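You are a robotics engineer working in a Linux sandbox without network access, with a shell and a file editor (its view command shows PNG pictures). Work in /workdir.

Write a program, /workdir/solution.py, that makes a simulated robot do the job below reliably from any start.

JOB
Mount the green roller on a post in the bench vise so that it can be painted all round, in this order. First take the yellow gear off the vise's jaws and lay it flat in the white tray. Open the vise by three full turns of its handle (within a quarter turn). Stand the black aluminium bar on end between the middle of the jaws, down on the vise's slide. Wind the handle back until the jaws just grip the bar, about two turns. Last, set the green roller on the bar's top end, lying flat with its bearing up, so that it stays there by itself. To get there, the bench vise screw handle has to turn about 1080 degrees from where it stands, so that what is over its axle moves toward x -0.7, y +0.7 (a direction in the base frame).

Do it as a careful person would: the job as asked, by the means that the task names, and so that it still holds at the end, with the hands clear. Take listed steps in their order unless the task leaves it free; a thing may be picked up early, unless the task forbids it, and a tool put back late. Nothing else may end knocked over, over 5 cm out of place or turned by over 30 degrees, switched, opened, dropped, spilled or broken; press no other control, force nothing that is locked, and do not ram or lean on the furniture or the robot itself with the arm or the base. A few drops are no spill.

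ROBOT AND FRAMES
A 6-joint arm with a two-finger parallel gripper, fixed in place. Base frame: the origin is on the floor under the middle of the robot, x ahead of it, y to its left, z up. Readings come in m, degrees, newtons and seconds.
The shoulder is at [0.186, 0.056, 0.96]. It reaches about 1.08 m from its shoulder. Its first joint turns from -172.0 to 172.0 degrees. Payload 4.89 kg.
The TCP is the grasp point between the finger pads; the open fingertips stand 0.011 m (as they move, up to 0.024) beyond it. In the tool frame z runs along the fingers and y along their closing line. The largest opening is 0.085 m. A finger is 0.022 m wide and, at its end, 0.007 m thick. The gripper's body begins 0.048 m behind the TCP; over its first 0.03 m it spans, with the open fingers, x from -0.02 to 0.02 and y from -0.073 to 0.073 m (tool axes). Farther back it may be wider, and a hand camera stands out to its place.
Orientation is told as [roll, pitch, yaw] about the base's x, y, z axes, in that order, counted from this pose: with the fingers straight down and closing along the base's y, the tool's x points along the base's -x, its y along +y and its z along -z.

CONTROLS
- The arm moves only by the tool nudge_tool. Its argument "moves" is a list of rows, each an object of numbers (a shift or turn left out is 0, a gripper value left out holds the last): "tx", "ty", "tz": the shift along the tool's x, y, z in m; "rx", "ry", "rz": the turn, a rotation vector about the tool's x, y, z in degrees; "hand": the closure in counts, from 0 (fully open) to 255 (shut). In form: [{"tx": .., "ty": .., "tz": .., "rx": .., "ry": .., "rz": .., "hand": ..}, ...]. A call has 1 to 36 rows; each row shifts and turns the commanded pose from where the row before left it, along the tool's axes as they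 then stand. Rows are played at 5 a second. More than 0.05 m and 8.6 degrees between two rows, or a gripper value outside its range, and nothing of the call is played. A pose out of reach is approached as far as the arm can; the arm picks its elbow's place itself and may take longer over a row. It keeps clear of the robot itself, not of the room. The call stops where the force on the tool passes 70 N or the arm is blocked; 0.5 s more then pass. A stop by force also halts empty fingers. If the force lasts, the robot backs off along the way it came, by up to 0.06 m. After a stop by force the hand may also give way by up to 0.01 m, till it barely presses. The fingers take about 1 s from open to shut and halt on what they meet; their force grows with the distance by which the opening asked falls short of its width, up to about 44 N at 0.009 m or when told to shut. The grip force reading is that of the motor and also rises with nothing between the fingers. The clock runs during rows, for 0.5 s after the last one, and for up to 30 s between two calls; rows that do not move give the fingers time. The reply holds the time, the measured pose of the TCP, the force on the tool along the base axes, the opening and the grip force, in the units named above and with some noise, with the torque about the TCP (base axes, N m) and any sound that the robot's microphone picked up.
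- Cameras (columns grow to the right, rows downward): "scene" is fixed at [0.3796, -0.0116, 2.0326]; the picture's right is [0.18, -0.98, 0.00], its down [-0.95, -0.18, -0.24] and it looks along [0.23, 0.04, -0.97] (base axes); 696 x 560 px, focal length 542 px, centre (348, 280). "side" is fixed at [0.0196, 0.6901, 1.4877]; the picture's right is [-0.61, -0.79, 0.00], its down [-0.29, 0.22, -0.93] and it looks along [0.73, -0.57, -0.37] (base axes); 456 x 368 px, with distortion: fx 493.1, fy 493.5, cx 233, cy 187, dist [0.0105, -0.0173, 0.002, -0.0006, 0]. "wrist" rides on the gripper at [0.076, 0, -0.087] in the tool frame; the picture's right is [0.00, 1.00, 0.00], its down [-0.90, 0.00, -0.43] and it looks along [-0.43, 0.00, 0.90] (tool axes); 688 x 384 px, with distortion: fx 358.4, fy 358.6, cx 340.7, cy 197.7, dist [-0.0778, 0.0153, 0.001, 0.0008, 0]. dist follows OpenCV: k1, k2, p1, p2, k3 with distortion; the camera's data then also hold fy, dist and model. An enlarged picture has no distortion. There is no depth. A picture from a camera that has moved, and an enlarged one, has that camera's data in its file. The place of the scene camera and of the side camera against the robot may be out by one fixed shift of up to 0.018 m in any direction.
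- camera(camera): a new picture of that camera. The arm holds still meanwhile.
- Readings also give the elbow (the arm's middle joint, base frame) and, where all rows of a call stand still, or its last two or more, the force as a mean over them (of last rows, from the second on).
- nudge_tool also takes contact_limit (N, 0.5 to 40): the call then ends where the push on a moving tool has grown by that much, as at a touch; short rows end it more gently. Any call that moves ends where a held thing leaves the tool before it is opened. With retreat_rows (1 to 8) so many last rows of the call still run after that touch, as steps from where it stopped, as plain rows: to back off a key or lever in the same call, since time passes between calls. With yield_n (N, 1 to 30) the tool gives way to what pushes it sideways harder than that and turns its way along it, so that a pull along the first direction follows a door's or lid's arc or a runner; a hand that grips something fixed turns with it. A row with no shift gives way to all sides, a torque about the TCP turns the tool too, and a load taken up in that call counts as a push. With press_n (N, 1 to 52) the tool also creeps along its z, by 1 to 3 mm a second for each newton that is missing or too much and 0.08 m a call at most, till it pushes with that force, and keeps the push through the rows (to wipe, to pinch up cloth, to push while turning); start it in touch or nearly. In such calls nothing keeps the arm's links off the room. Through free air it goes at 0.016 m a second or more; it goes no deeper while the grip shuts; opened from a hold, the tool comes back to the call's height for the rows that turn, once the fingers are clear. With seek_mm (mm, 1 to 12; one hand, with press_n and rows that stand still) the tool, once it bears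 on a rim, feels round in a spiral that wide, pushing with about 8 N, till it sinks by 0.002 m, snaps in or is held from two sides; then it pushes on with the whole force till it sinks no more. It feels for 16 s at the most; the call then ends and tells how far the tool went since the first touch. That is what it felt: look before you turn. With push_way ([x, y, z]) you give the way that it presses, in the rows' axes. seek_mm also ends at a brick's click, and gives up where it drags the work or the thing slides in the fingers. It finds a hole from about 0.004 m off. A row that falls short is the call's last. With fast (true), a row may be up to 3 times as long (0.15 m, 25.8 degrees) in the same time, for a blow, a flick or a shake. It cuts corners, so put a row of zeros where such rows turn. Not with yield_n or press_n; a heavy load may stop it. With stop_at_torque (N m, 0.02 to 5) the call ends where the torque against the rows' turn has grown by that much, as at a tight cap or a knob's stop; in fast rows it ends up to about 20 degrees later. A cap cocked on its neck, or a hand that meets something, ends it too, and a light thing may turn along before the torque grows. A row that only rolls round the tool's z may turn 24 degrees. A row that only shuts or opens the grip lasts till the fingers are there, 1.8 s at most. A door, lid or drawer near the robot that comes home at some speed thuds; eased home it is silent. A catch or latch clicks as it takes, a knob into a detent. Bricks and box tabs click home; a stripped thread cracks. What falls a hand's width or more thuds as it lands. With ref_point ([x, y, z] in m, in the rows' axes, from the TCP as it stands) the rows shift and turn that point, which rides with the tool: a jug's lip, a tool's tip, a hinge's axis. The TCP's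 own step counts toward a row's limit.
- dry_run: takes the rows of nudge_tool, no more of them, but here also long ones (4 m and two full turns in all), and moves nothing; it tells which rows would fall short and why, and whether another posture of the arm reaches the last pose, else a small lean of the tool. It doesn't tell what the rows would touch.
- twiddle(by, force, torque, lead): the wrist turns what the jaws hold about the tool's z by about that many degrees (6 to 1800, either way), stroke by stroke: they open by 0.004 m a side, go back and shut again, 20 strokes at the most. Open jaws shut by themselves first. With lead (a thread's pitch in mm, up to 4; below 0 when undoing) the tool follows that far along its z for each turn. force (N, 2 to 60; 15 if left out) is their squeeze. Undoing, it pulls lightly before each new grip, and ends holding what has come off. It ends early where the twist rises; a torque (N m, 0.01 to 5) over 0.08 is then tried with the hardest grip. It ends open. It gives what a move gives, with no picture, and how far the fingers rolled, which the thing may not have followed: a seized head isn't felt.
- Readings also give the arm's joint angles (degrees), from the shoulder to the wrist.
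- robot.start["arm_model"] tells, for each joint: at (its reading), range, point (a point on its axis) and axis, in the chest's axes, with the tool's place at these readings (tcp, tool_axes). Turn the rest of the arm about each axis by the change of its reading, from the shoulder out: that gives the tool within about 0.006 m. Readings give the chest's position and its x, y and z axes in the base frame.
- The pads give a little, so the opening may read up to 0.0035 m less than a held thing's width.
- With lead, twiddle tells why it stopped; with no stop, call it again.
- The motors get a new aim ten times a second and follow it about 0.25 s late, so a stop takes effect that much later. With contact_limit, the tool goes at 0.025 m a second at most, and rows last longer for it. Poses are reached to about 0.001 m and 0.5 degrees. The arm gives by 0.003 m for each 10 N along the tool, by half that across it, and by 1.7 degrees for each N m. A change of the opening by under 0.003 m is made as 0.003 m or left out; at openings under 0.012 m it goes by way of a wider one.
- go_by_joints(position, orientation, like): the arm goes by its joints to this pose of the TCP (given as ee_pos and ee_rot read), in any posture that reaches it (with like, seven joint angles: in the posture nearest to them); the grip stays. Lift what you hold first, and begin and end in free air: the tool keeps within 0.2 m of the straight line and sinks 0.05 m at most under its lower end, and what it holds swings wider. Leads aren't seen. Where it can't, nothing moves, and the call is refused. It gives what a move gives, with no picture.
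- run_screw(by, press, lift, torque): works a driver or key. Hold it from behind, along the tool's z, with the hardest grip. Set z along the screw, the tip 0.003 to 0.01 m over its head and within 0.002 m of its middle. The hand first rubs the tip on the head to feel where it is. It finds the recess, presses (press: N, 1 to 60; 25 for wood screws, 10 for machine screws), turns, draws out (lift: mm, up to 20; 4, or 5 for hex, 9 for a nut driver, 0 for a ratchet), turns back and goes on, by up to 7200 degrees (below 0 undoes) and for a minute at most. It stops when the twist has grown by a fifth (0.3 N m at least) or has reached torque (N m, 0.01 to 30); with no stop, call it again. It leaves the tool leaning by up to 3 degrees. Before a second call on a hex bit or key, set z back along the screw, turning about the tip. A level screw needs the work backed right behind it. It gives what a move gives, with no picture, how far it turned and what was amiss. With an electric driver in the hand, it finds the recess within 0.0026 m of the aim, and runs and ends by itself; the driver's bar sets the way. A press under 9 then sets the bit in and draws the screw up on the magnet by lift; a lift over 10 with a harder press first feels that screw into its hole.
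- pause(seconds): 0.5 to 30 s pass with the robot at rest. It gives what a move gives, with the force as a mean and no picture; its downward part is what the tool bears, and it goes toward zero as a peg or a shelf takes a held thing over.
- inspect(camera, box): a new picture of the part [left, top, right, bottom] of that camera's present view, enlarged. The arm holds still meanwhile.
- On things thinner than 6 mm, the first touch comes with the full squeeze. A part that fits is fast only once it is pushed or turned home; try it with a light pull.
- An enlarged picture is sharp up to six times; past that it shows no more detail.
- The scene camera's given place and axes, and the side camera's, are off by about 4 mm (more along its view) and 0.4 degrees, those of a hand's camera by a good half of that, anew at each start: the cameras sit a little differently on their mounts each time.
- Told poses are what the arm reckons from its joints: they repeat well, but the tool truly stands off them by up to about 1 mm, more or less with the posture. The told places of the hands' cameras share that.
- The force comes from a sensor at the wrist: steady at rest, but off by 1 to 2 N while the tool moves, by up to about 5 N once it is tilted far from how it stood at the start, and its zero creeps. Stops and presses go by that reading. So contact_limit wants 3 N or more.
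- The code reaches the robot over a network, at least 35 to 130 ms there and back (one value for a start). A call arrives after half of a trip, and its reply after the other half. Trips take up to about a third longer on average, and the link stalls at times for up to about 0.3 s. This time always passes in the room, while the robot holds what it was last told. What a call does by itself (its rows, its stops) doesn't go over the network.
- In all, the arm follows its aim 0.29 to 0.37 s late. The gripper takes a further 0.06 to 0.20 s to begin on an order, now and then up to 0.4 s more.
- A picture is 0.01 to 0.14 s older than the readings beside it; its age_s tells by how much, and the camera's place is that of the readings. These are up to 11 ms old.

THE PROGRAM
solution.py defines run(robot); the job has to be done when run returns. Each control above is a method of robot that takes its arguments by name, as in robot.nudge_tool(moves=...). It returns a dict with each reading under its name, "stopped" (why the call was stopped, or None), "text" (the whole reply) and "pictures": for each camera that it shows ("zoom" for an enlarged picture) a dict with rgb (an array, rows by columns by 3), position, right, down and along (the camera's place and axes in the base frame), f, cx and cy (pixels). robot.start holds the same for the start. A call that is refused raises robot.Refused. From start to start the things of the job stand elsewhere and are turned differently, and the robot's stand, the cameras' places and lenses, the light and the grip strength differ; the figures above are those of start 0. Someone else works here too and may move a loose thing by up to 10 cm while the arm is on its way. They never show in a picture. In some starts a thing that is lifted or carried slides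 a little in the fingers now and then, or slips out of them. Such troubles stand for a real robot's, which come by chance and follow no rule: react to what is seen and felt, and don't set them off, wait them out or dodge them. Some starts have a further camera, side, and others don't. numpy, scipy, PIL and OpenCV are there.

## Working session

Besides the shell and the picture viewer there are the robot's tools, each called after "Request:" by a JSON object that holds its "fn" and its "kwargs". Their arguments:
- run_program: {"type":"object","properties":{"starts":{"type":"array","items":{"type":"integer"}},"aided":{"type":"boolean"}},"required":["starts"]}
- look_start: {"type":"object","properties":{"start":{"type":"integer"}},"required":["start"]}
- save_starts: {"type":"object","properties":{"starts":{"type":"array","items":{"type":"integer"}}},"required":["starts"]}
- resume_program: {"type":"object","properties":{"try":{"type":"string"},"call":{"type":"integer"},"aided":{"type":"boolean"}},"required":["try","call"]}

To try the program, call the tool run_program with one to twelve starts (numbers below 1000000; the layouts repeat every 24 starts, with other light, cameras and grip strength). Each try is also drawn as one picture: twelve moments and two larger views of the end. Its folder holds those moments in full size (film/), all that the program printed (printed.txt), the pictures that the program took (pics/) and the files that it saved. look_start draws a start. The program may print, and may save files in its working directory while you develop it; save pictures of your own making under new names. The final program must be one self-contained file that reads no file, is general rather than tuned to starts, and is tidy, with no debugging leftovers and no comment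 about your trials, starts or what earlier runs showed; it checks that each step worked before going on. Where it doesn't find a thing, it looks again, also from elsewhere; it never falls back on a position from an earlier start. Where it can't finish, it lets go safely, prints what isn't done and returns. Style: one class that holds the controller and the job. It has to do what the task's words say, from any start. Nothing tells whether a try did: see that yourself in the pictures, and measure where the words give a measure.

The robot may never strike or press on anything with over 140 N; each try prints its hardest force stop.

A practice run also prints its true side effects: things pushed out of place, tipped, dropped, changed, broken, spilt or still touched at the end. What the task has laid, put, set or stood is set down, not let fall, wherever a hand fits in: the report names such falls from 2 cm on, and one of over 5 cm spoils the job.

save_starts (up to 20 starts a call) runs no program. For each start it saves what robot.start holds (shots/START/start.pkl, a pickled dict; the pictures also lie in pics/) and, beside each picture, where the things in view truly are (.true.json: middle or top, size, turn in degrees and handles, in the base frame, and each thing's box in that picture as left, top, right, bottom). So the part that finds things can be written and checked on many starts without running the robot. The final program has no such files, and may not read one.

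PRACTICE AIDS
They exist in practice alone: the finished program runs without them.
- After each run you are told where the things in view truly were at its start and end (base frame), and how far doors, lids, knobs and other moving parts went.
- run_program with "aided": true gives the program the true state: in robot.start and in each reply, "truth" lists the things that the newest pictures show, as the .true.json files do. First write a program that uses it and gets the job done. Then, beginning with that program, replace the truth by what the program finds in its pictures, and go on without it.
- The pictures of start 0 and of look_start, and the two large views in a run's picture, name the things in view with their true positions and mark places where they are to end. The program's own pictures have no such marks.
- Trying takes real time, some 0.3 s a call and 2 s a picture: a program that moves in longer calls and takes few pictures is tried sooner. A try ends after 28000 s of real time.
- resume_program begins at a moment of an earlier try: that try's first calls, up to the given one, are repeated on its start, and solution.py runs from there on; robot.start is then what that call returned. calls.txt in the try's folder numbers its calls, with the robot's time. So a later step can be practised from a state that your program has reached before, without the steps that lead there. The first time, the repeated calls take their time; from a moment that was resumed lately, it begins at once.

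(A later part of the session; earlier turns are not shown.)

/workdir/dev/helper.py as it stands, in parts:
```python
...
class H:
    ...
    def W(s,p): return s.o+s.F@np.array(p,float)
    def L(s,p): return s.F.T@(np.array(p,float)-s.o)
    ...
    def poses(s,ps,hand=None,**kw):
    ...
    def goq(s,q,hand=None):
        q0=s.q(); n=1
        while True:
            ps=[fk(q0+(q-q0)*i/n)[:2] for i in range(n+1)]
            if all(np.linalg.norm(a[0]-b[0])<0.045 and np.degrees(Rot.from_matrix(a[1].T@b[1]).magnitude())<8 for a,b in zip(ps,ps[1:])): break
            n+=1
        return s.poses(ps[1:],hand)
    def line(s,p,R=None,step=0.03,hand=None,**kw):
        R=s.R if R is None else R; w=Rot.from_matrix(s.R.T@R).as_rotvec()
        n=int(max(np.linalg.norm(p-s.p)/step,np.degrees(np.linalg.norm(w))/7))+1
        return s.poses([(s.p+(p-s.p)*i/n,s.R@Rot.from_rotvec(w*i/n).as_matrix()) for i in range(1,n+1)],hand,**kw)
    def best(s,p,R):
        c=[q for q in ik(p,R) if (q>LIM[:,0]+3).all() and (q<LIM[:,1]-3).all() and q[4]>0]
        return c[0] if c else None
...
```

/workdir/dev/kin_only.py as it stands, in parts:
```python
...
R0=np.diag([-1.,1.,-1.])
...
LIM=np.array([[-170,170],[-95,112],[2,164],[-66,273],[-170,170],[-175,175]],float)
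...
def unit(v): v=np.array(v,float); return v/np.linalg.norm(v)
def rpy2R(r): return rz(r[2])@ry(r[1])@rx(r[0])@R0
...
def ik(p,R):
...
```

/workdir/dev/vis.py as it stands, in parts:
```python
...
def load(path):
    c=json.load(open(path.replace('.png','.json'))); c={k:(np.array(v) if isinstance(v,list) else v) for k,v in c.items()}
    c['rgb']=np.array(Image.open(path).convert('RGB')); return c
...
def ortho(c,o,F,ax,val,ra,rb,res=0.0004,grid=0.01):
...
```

View /workdir/v/a.png

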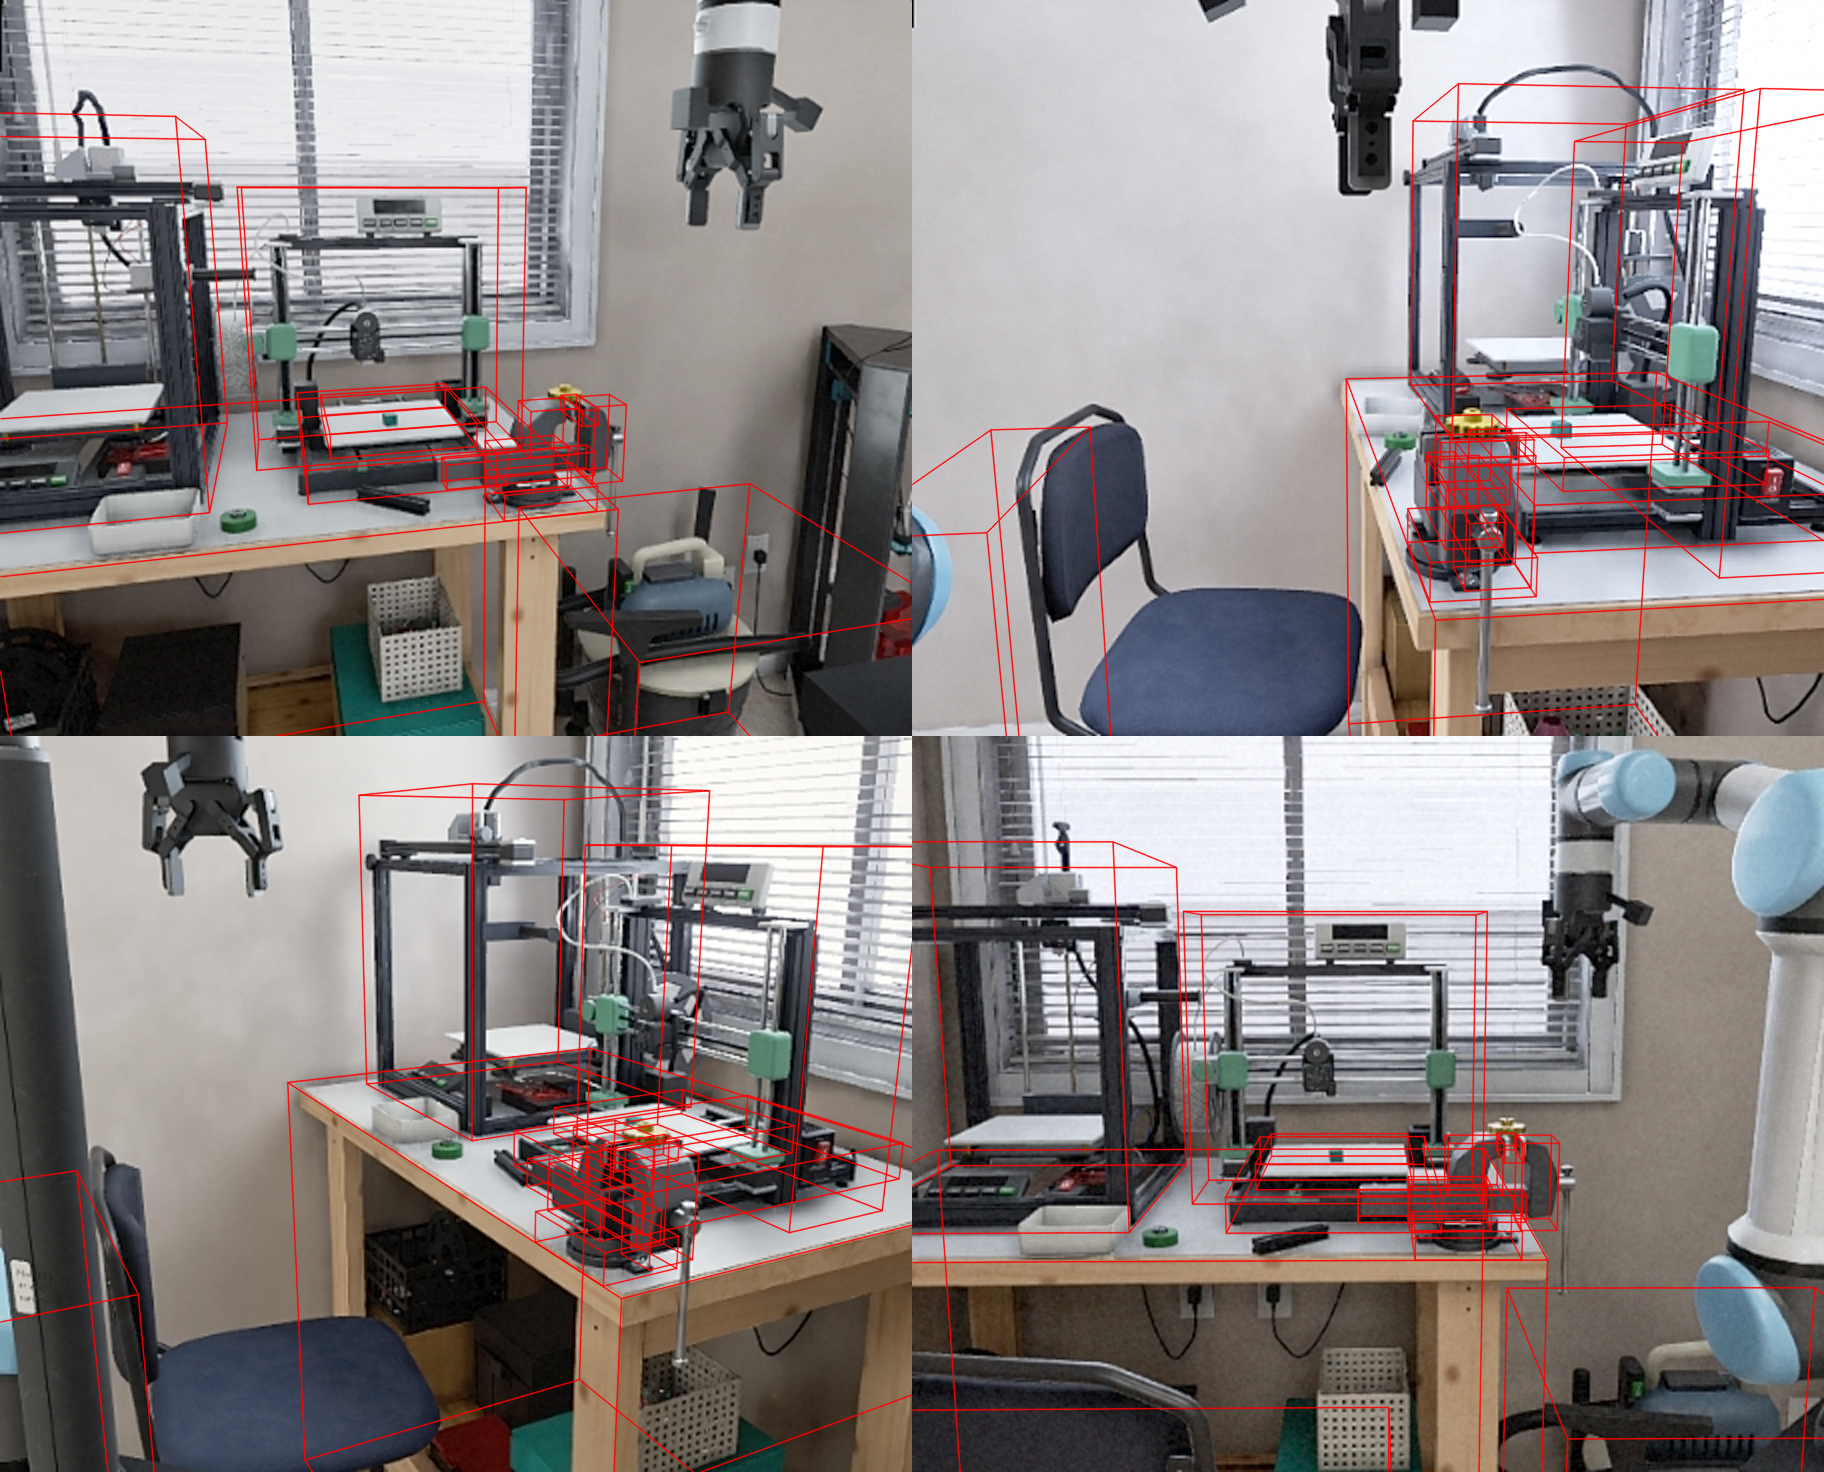

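View /workdir/v/b.png

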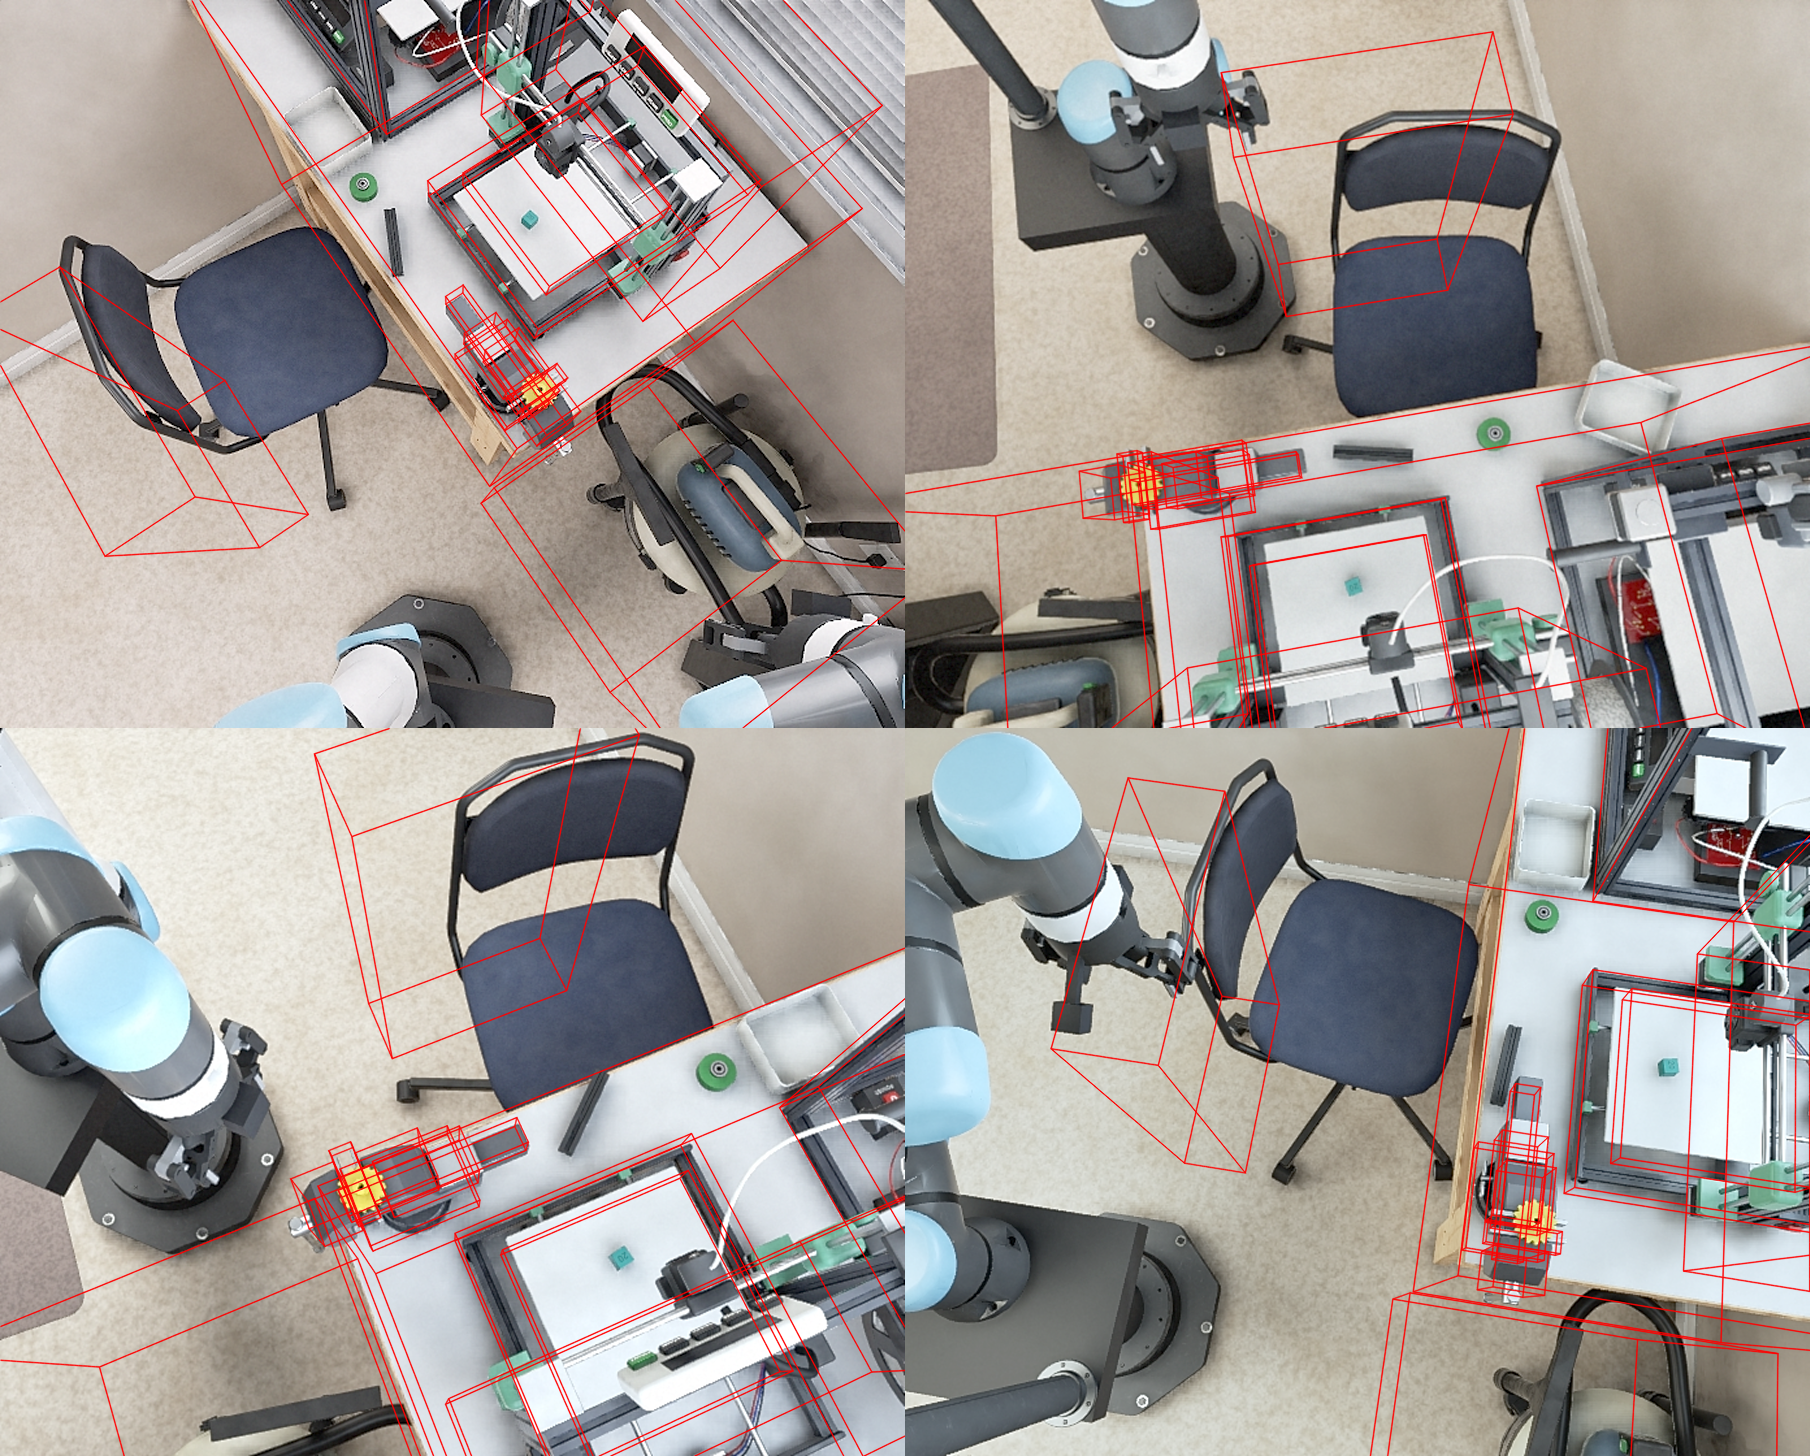

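View /workdir/v/c.png

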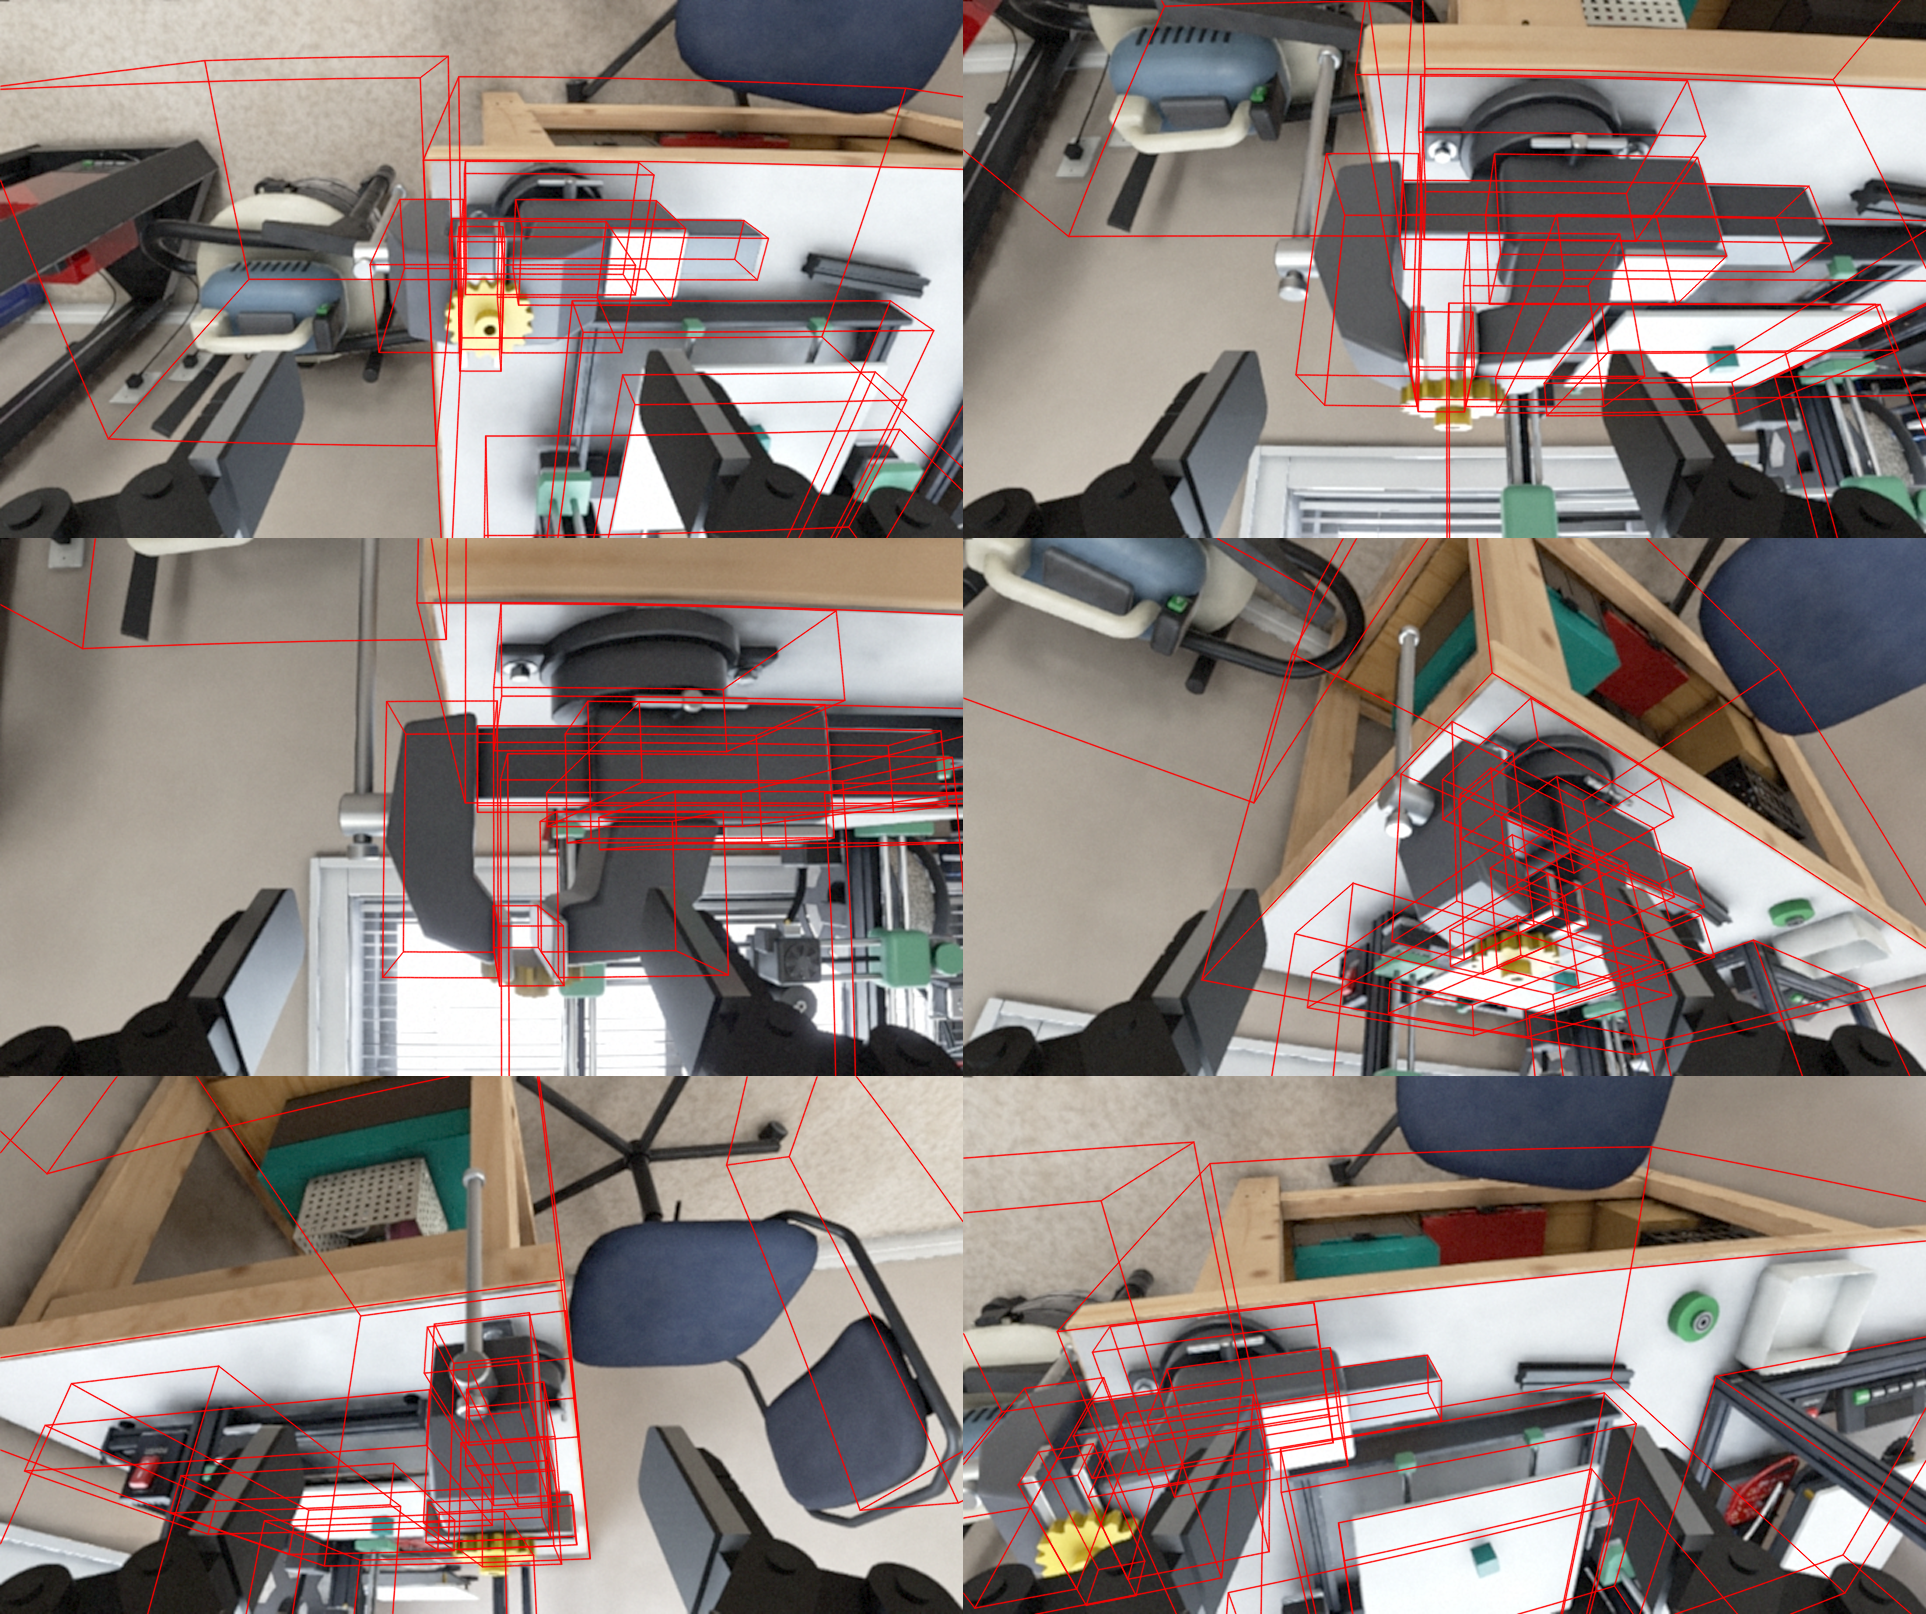

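```bash
cd /workdir; cat > dev/e2.py <<'E'
def proj(c,P):
    d=np.asarray(P,float)-c['position']; z=d@c['along']
    return np.array([c['cx']+c['f']*(d@c['right'])/z,c['cy']+c['f']*(d@c['down'])/z])
def tool(z,xh):
    z=unit(z); x=unit(xh-z*(xh@z)); return np.c_[x,np.cross(z,x),z]
def run(robot):
    h=H(robot); side=robot.start['pictures']['side']
    P=h.W((0.16,-0.12,1.2)); d=P-side['position']; d[2]=0; d=unit(d); l=np.cross([0,0,1],d)
    print(h.L(side['position']))
    for xh,hand in ((l,0),(d,0),(d,150),(d,255),(l,255)):
        R=tool([0,0,-1],-xh); q=h.best(P,R); print(q)
        h.goq(q,hand); h.poses([(h.p,h.R)]*4,hand)
        c=proj(side,P+[0,0,0.07]); print('POSE',h.p.tolist(),h.R.tolist())
        robot.inspect(camera='side',box=[int(max(0,c[0]-95)),int(max(0,c[1]-80)),int(min(456,c[0]+95)),int(min(368,c[1]+80))])
        robot.camera(camera='wrist')
    z=h.F@unit([-1,0.15,-0.35]); R=tool(z,np.array([0,0,1.]))
    r=0.075
    def P(th,du=0):
        t=np.radians(th); tip=h.W((-0.010+du+0.004*th/360,r*np.sin(t),0.97-r*np.cos(t))); return tip-0.024*z
    q=h.best(P(-30,0.08),R); print(q)
    h.goq(q,255); h.line(P(-30),R,contact_limit=8)
    def tell():
        st=robot.camera(camera='scene')
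        for t in st['truth']:
            if 'vise' in t['name']: print('   ',t['name'],t.get('now'),h.L(t.get('centre',t.get('top'))).round(4),t.get('pivot'))
    th=-30
    for k in range(13):
        ps=[(P(th+10*i),R) for i in range(1,4)]; th+=30
        st=h.poses(ps+[ps[-1]]*3); print('th',th,'F',(h.F.T@st['contact_force']).round(2))
        if k%2==0: tell()
    robot.camera(camera='wrist')
    for k in range(2):
        ps=[(P(th+10*i),R) for i in range(1,37)]; th+=360
        st=h.poses(ps); print('th',th,'F',(h.F.T@st['contact_force']).round(2)); tell()
    ps=[(P(th+10*i),R) for i in range(1,9)]; th+=80
    h.poses(ps); tell(); h.line(P(th,0.08),R); robot.pause(seconds=5); tell()
E
cat dev/kin_only.py dev/helper.py dev/e2.py > solution.py
cat > dev/fake.py <<'E'
import pickle,json,sys
exec(open('solution.py').read())
class Rb:
    def __init__(s,i):
        s.start=pickle.load(open(f'shots/{i}/start.pkl','rb')); s.start['truth']=json.load(open(f'shots/{i}/pics/000_scene.true.json'))['things']
        s.p=np.array(s.start['ee_pos']); s.R=rpy2R(s.start['ee_rot']); s.q=np.array(s.start['joint angles'])[[0,1,3,4,5,6]]
    def st(s):
        d=dict(s.start); d['ee_pos']=s.p; d['ee_rot']=Rot.from_matrix(s.R@R0).as_euler('xyz',degrees=True); d['joint angles']=np.insert(s.q,2,0); return d
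    def nudge_tool(s,moves,**k):
        for m in moves:
            s.p=s.p+s.R@[m['tx'],m['ty'],m['tz']]; s.R=s.R@Rot.from_rotvec([m['rx'],m['ry'],m['rz']],degrees=True).as_matrix()
            q=min(ik(s.p,s.R),key=lambda q:abs(q-s.q).sum())
            if abs(q-s.q).max()>20 or (q<LIM[:,0]).any() or (q>LIM[:,1]).any(): print('JUMP',s.q.round(),q.round())
            s.q=q
        return s.st()
    def camera(s,**k): return s.st()
    inspect=pause=camera
run(Rb(int(sys.argv[1])))
E
python3 dev/fake.py 7 | grep -v "^t \|vise\|^th" | cut -c1-200
```

```text
[ 0.6332 -0.1783  1.2393]
NoneTraceback (most recent call last):
  File "/workdir/dev/fake.py", line 18, in <module>
    run(Rb(int(sys.argv[1])))
    ~~~^^^^^^^^^^^^^^^^^^^^^^
  File "<string>", line 88, in run
  File "<string>", line 62, in goq
TypeError: unsupported operand type(s) for -: 'NoneType' and 'float'
```

```bash
cd /workdir; sed -i 's/for xh,hand in ((l,0),(d,0),(d,150),(d,255),(l,255)):/for xh,hand in ((-l,0),(d,0),(d,150),(d,255),(-l,255)):/' dev/e2.py; cat dev/kin_only.py dev/helper.py dev/e2.py > solution.py; python3 dev/fake.py 7 | grep -v "^t \|vise\|^th" | cut -c1-200
```

```text
[ 0.6332 -0.1783  1.2393]
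[-14.51159298 -12.53187165  92.67204495  80.1401733   90.
  -7.48793486]
POSE [0.47499999999999987, 0.031000000000000114, 1.2] [[-0.9924957457038265, 0.1222791673172719, -2.1868136140723515e-16], [0.1222791673172719, 0.9924957457038265, 4.092507475656172e-17], [2.220446049
[-14.51159298 -12.53187165  92.67204495  80.1401733   90.
 -97.48793486]
POSE [0.47499999999999987, 0.031000000000000114, 1.2] [[-0.12227916731727143, -0.9924957457038266, 0.0], [-0.9924957457038266, 0.12227916731727143, 0.0], [0.0, 0.0, -1.0]]
[-14.51159298 -12.53187165  92.67204495  80.1401733   90.
 -97.48793486]
POSE [0.47499999999999987, 0.031000000000000114, 1.2] [[-0.12227916731727187, -0.9924957457038265, -1.9322689634705506e-16], [-0.9924957457038265, 0.12227916731727187, 2.4752975514210594e-16], [-2.220
[-14.51159298 -12.53187165  92.67204495  80.1401733   90.
 -97.48793486]
POSE [0.47499999999999987, 0.031000000000000114, 1.2] [[-0.12227916731727187, -0.9924957457038265, -1.3734059226981568e-16], [-0.9924957457038265, 0.12227916731727187, -2.0680261104581778e-16], [2.220
[-14.51159298 -12.53187165  92.67204495  80.1401733   90.
  -7.48793486]
POSE [0.47499999999999987, 0.031000000000000114, 1.2] [[-0.9924957457038265, 0.12227916731727198, 5.090893012036024e-18], [0.12227916731727198, 0.9924957457038265, 4.132093607710884e-17], [0.0, 4.1633
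[-31.7550955   18.52833397 120.45298113  90.2565764   29.72457215
  37.3168454 ]
```

Request:
{"fn": "run_program", "kwargs": {"starts": [7], "aided": true}}

```text
start 7: the program ran to its end; ended at 80 s after 52 calls; force stops 0; side effects: none; picture: runs/004_start7/film.png
truly, at the start (base frame, m): printed gear middle [0.6, 0.27, 1.051], turned -90.0 degrees; flake tray top [0.6, 0.874, 0.889], turned 167.0 degrees; bench vise screw handle middle [0.595, 0.186, 0.927], turned to 360.0 degrees (shut -1080.0, open 5400.0); profile offcut middle [0.562, 0.628, 0.895], turned -110.0 degrees; printed roller middle [0.6, 0.76, 0.893], turned -90.0 degrees; bench vise jaw middle [0.595, 0.294, 0.965], slid to 0.004 (shut -0.012, open 0.06)
truly, at the end (base frame, m): printed gear middle [0.6, 0.27, 1.051], turned -90.0 degrees; flake tray top [0.6, 0.874, 0.889], turned 167.0 degrees; bench vise screw handle middle [0.638, 0.173, 0.976], turned to 1537.5 degrees (shut -1080.0, open 5400.0); profile offcut middle [0.562, 0.628, 0.895], turned -110.0 degrees; printed roller middle [0.6, 0.76, 0.893], turned -90.0 degrees; bench vise jaw middle [0.595, 0.281, 0.965], slid to 0.0171 (shut -0.012, open 0.06); green-trim printer power switch middle [0.945, 0.326, 0.96], turned to -12.0 degrees (shut -12.0, open 12.0); test cube middle [0.775, 0.515, 0.973], turned -80.0 degrees
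truly, parts that move: bench vise screw handle turns from -1080 (shut) to 5400 (open) degrees: 360 at the start, 360 to 1537.5 on the way, 1537.5 at the end; bench vise jaw slides from -12 (shut) to 60 (open) mm: 4 at the start, 4 to 17.1 on the way, 17.1 at the end; green-trim printer power switch turns from -12 (shut) to 12 (open) degrees: -12 at the start, -12 to -12 on the way, -12 at the end; green-trim printer bed slides from -20 (shut) to 120 (open) mm: -0 at the start, -0 to -0 on the way, -0 at the end; green-trim printer print head slides from -80 (shut) to 140 (open) mm: 0 at the start, 0 to 0 on the way, 0 at the end; green-trim printer print button slides from 0 (shut) to 3 (open) mm: -0 at the start, -0 to -0 on the way, -0 at the end; green-trim printer gantry slides from -90 (shut) to 95 (open) mm: -0 at the start, -0 to -0 on the way, -0 at the end; green-trim printer home button slides from 0 (shut) to 3 (open) mm: -0 at the start, -0 to -0 on the way, -0 at the end
0.45] gap 0.0 22.6 None []
th 150 F [ 0.8  5.7 -3.1]
t 41.6 err [0.1 0.2 0.6] [ 0.32 -0.19 -0.31] F [4.7, 1.0, -1.2] [0.16, 0.07, 0.42] gap 0.0 22.4 None []
th 180 F [-1.   4.7 -1.2]
    bench vise screw handle 555.1 [ 0.007 -0.011  1.012] [0.595, 0.189, 0.97]
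    bench vise jaw 0.0062 [-0.101  0.     0.965] None
t 43.7 err [-0.   0.4  0.1] [-0.11  0.21  0.14] F [4.3, 0.6, -1.2] [0.18, 0.11, 0.5] gap 0.0 22.5 None []
th 210 F [-0.6  4.3 -1.2]
t 45.7 err [ 0.4 -0.5  0.8] [-0.11  0.11  0.14] F [3.7, 0.7, 0.3] [0.07, 0.07, 0.37] gap 0.0 22.8 None []
th 240 F [-0.7  3.7  0.3]
    bench vise screw handle 609.3 [ 0.007 -0.04   0.985] [0.595, 0.188, 0.97]
    bench vise jaw 0.0068 [-0.1    0.     0.965] None
t 47.8 err [-0.9  0.9 -1. ] [-0.16 -0.29 -0.15] F [3.9, 0.6, -0.6] [0.23, 0.07, 0.47] gap 0.0 22.0 None []
th 270 F [-0.6  3.9 -0.6]
t 49.8 err [ 0.5 -0.8  0.4] [ 0.27  0.11 -0.02] F [2.2, 1.8, 0.4] [0.05, 0.1, 0.46] gap 0.0 22.6 None []
th 300 F [-1.8  2.2  0.4]
    bench vise screw handle 670.4 [ 0.008 -0.033  0.942] [0.595, 0.187, 0.97]
    bench vise jaw 0.0074 [-0.1    0.     0.965] None
t 51.9 err [-0.5  0.6 -0.4] [-0.2   0.11  0.17] F [2.1, 1.4, 0.6] [0.16, 0.08, 0.43] gap 0.0 22.8 None []
th 330 F [-1.4  2.1  0.6]
t 53.8 err [-0.1 -0.5 -0.4] [ 0.13 -0.29 -0.22] F [-0.2, 1.6, -0.5] [0.17, 0.03, 0.4] gap 0.0 22.5 None []
th 360 F [-1.6 -0.2 -0.5]
    bench vise screw handle 733.5 [0.009 0.01  0.928] [0.595, 0.187, 0.97]
    bench vise jaw 0.0081 [-0.099  0.     0.965] None
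t 62.0 err [-0.1 -0.3  0.3] [-0.11  0.11  0.11] F [1.0, 1.7, -0.6] [0.13, 0.02, 0.31] gap 0.0 22.3 None []
th 720 F [-1.7  1.  -0.6]
    bench vise screw handle 1093.6 [0.013 0.01  0.928] [0.595, 0.183, 0.97]
    bench vise jaw 0.0122 [-0.095  0.     0.965] None
t 70.1 err [-0.  -0.1 -0.1] [-0.11  0.11  0.11] F [-0.7, -0.1, -0.4] [0.23, 0.0, 0.36] gap 0.0 23.2 None []
th 1080 F [ 0.1 -0.7 -0.4]
    bench vise screw handle 1453.7 [0.017 0.01  0.928] [0.595, 0.179, 0.97]
    bench vise jaw 0.0162 [-0.091  0.     0.965] None
t 72.6 err [ 0.2 -1.5 -0.7] [ 0.24  0.21 -0.15] F [1.4, -1.2, -5.6] [0.14, 0.01, 0.35] gap 0.0 22.7 None []
    bench vise screw handle 1537.1 [0.018 0.043 0.975] [0.595, 0.178, 0.97]
    bench vise jaw 0.0171 [-0.09   0.     0.965] None
t 74.1 err [0.8 0.7 0.4] [-0.06 -0.29 -0.18] F [3.7, 1.1, -0.7] [0.1, 0.09, 0.42] gap 0.0 22.1 None []
    bench vise screw handle 1537.5 [0.018 0.043 0.976] [0.595, 0.178, 0.97]
    bench vise jaw 0.0171 [-0.09   0.     0.965] None
```

```bash
cd /workdir; cut -c1-170 runs/004_start7/printed.txt | head -60; python3 - <<'E'
import sys,re; sys.path.insert(0,'dev')
from vis import *
P=[eval('('+l[5:].replace('] [[','],[[')+')') for l in open('runs/004_start7/printed.txt') if l.startswith('POSE')]
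f=sorted(glob.glob('runs/004_start7/pics/*zoom.png')); ims=[]
for k,((p,R),x) in enumerate(zip(P,f)):
    c=load(x); R=np.array(R); p=np.array(p)
    a=R[:,0] if k in (0,4) else R[:,1]
    Fr=np.c_[a,np.cross(-R[:,2],a),-R[:,2]]
    ims.append(ortho(c,p,Fr,1,0,(-0.12,0.12),(-0.04,0.2),0.0004))
Image.fromarray(np.vstack([np.hstack(ims[:3]),np.hstack(ims[3:]+ims[4:])])).save('v/a.png')
E
```

```text
[ 0.6332 -0.1783  1.2393]
[-14.51159298 -12.53187165  92.67204495  80.1401733   90.
  -7.48793486]
t 1.2 err [ 0.2 -0.2 -0.3] [ 0.1  -0.2   0.22] F [0.5, 0.4, 0.5] [-0.06, 0.06, -0.01] gap 0.0851 0.1 None []
t 2.8 err [-0.1  0.1  0.2] [-0.1  0.1  0. ] F [0.3, 0.6, 0.8] [-0.09, 0.04, 0.0] gap 0.0851 0.1 None []
POSE [0.4751, 0.0309, 1.1999] [[-0.9929639957339658, 0.11840396830650095, -0.001733050867656966], [0.11840378796699014, 0.9929655081065369, 0.00020665380452026044], [0.00
[-14.51159298 -12.53187165  92.67204495  80.1401733   90.
 -97.48793486]
t 6.2 err [ 0.2 -0.1 -0.2] [ 0.1  -0.1  -0.28] F [0.5, 0.4, 0.6] [-0.07, 0.07, 0.01] gap 0.0851 0.0 None []
t 7.7 err [0.  0.  0.1] [ 0.   0.  -0.1] F [0.5, 0.7, 0.6] [-0.11, 0.07, 0.01] gap 0.0851 0.0 None []
POSE [0.4752, 0.0309, 1.1999] [[-0.12879540041070106, -0.9916692596484953, -0.0019555820750845826], [-0.99166965198192, 0.1287984212107414, -0.0015059985650949334], [0.00
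[-14.51159298 -12.53187165  92.67204495  80.1401733   90.
 -97.48793486]
t 9.6 err [-0.3  0.5  0.5] [-0.2   0.2   0.02] F [0.5, 0.3, 0.1] [-0.06, 0.07, -0.01] gap 0.0348 0.2 None []
t 11.1 err [0. 0. 0.] [0. 0. 0.] F [0.6, 0.3, 0.3] [-0.05, 0.08, -0.01] gap 0.0348 0.1 None []
POSE [0.4747, 0.0315, 1.2005] [[-0.12186860093540261, -0.9925386197755409, 0.003890033433228149], [-0.9925401047105074, 0.12188069476019192, 0.003039208125144479], [-0.00
[-14.51159298 -12.53187165  92.67204495  80.1401733   90.
 -97.48793486]
t 13.0 err [ 0.3 -0.4  0.5] [ 0.2  -0.1   0.02] F [0.3, 0.2, 0.3] [-0.03, 0.04, -0.01] gap 0.0 22.4 None []
t 14.6 err [0. 0. 0.] [0. 0. 0.] F [0.4, 0.1, 0.4] [-0.01, 0.05, -0.01] gap 0.0 22.2 None []
POSE [0.4753, 0.0306, 1.2005] [[-0.12186915778756992, -0.9925393622418933, -0.003677333355026549], [-0.9925446399074671, 0.12187464785700725, -0.001306905003013361], [0.0
[-14.51159298 -12.53187165  92.67204495  80.1401733   90.
  -7.48793486]
t 18.0 err [-0.7 -0.2 -0.5] [-0.2   0.1   0.22] F [-0.1, 0.4, 0.1] [-0.07, -0.01, 0.0] gap 0.0 22.5 None []
t 19.5 err [0. 0. 0.] [0.  0.  0.1] F [-0.1, 0.4, 0.2] [-0.07, -0.02, 0.0] gap 0.0 22.3 None []
POSE [0.4743, 0.0308, 1.1995] [[-0.9931691368534667, 0.11667607702753065, 0.001326141472725935], [0.11667055939968377, 0.9931638880060429, -0.00367044003972391], [-0.0017
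[-31.7550955   18.52833397 120.45298113  90.2565764   29.72457215
  37.3168454 ]
t 23.5 err [1.5 0.2 0.2] [0.09 0.01 0.11] F [3.1, 0.2, -1.0] [0.16, 0.05, 0.35] gap 0.0 22.5 None []
t 27.5 err [0.3 0.3 0.4] [0.1  0.01 0.17] F [3.8, 0.3, -0.8] [0.14, 0.07, 0.44] gap 0.0 23.0 None []
t 29.4 err [-0.8  0.4 -1. ] [-0.16 -0.29 -0.15] F [1.2, 1.8, -3.1] [0.11, 0.09, 0.44] gap 0.0 22.3 None []
th 0 F [-1.8  1.2 -3.1]
    bench vise screw handle 372.7 [0.005 0.01  0.928] [0.595, 0.191, 0.97]
    bench vise jaw 0.0041 [-0.103  0.     0.965] None
t 31.5 err [-0.4 -0.4  0.3] [ 0.25  0.11 -0.09] F [-0.6, 0.3, -2.0] [0.1, 0.08, 0.42] gap 0.0 23.0 None []
th 30 F [-0.3 -0.6 -2. ]
t 33.5 err [ 0.8 -0.9 -1. ] [-0.23  0.21  0.01] F [0.6, -1.7, -4.8] [0.23, 0.06, 0.43] gap 0.0 22.6 None []
th 60 F [ 1.7  0.6 -4.8]
    bench vise screw handle 436.2 [0.005 0.042 0.96 ] [0.595, 0.19, 0.97]
    bench vise jaw 0.0048 [-0.102  0.     0.965] None
t 35.6 err [-0.   0.3  0.7] [ 0.31 -0.09  0.27] F [2.4, -1.4, -6.6] [0.23, 0.02, 0.42] gap 0.0 22.3 None []
th 90 F [ 1.4  2.4 -6.6]
t 37.6 err [ 0.7 -0.3  0.1] [-0.15 -0.29 -0.12] F [6.4, 1.4, -3.6] [0.25, 0.05, 0.42] gap 0.0 22.5 None []
th 120 F [-1.4  6.4 -3.6]
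    bench vise screw handle 499.5 [0.006 0.028 1.003] [0.595, 0.189, 0.97]
    bench vise jaw 0.0055 [-0.102  0.     0.965] None
t 39.6 err [-0.2  0.1  0.1] [-0.11  0.21  0.14] F [5.7, -0.8, -3.1] [0.22, 0.07, 0.45] gap 0.0 22.6 None []
th 150 F [ 0.8  5.7 -3.1]
t 41.6 err [0.1 0.2 0.6] [ 0.32 -0.19 -0.31] F [4.7, 1.0, -1.2] [0.16, 0.07, 0.42] gap 0.0 22.4 None []
th 180 F [-1.   4.7 -1.2]
    bench vise screw handle 555.1 [ 0.007 -0.011  1.012] [0.595, 0.189, 0.97]
    bench vise jaw 0.0062 [-0.101  0.     0.965] None
t 43.7 err [-0.   0.4  0.1] [-0.11  0.21  0.14] F [4.3, 0.6, -1.2] [0.18, 0.11, 0.5] gap 0.0 22.5 None []
th 210 F [-0.6  4.3 -1.2]
t 45.7 err [ 0.4 -0.5  0.8] [-0.11  0.11  0.14] F [3.7, 0.7, 0.3] [0.07, 0.07, 0.37] gap 0.0 22.8 None []
th 240 F [-0.7  3.7  0.3]
    bench vise screw handle 609.3 [ 0.007 -0.04   0.985] [0.595, 0.188, 0.97]
    bench vise jaw 0.0068 [-0.1    0.     0.965] None
t 47.8 err [-0.9  0.9 -1. ] [-0.16 -0.29 -0.15] F [3.9, 0.6, -0.6] [0.23, 0.07, 0.47] gap 0.0 22.0 None []
th 270 F [-0.6  3.9 -0.6]
```

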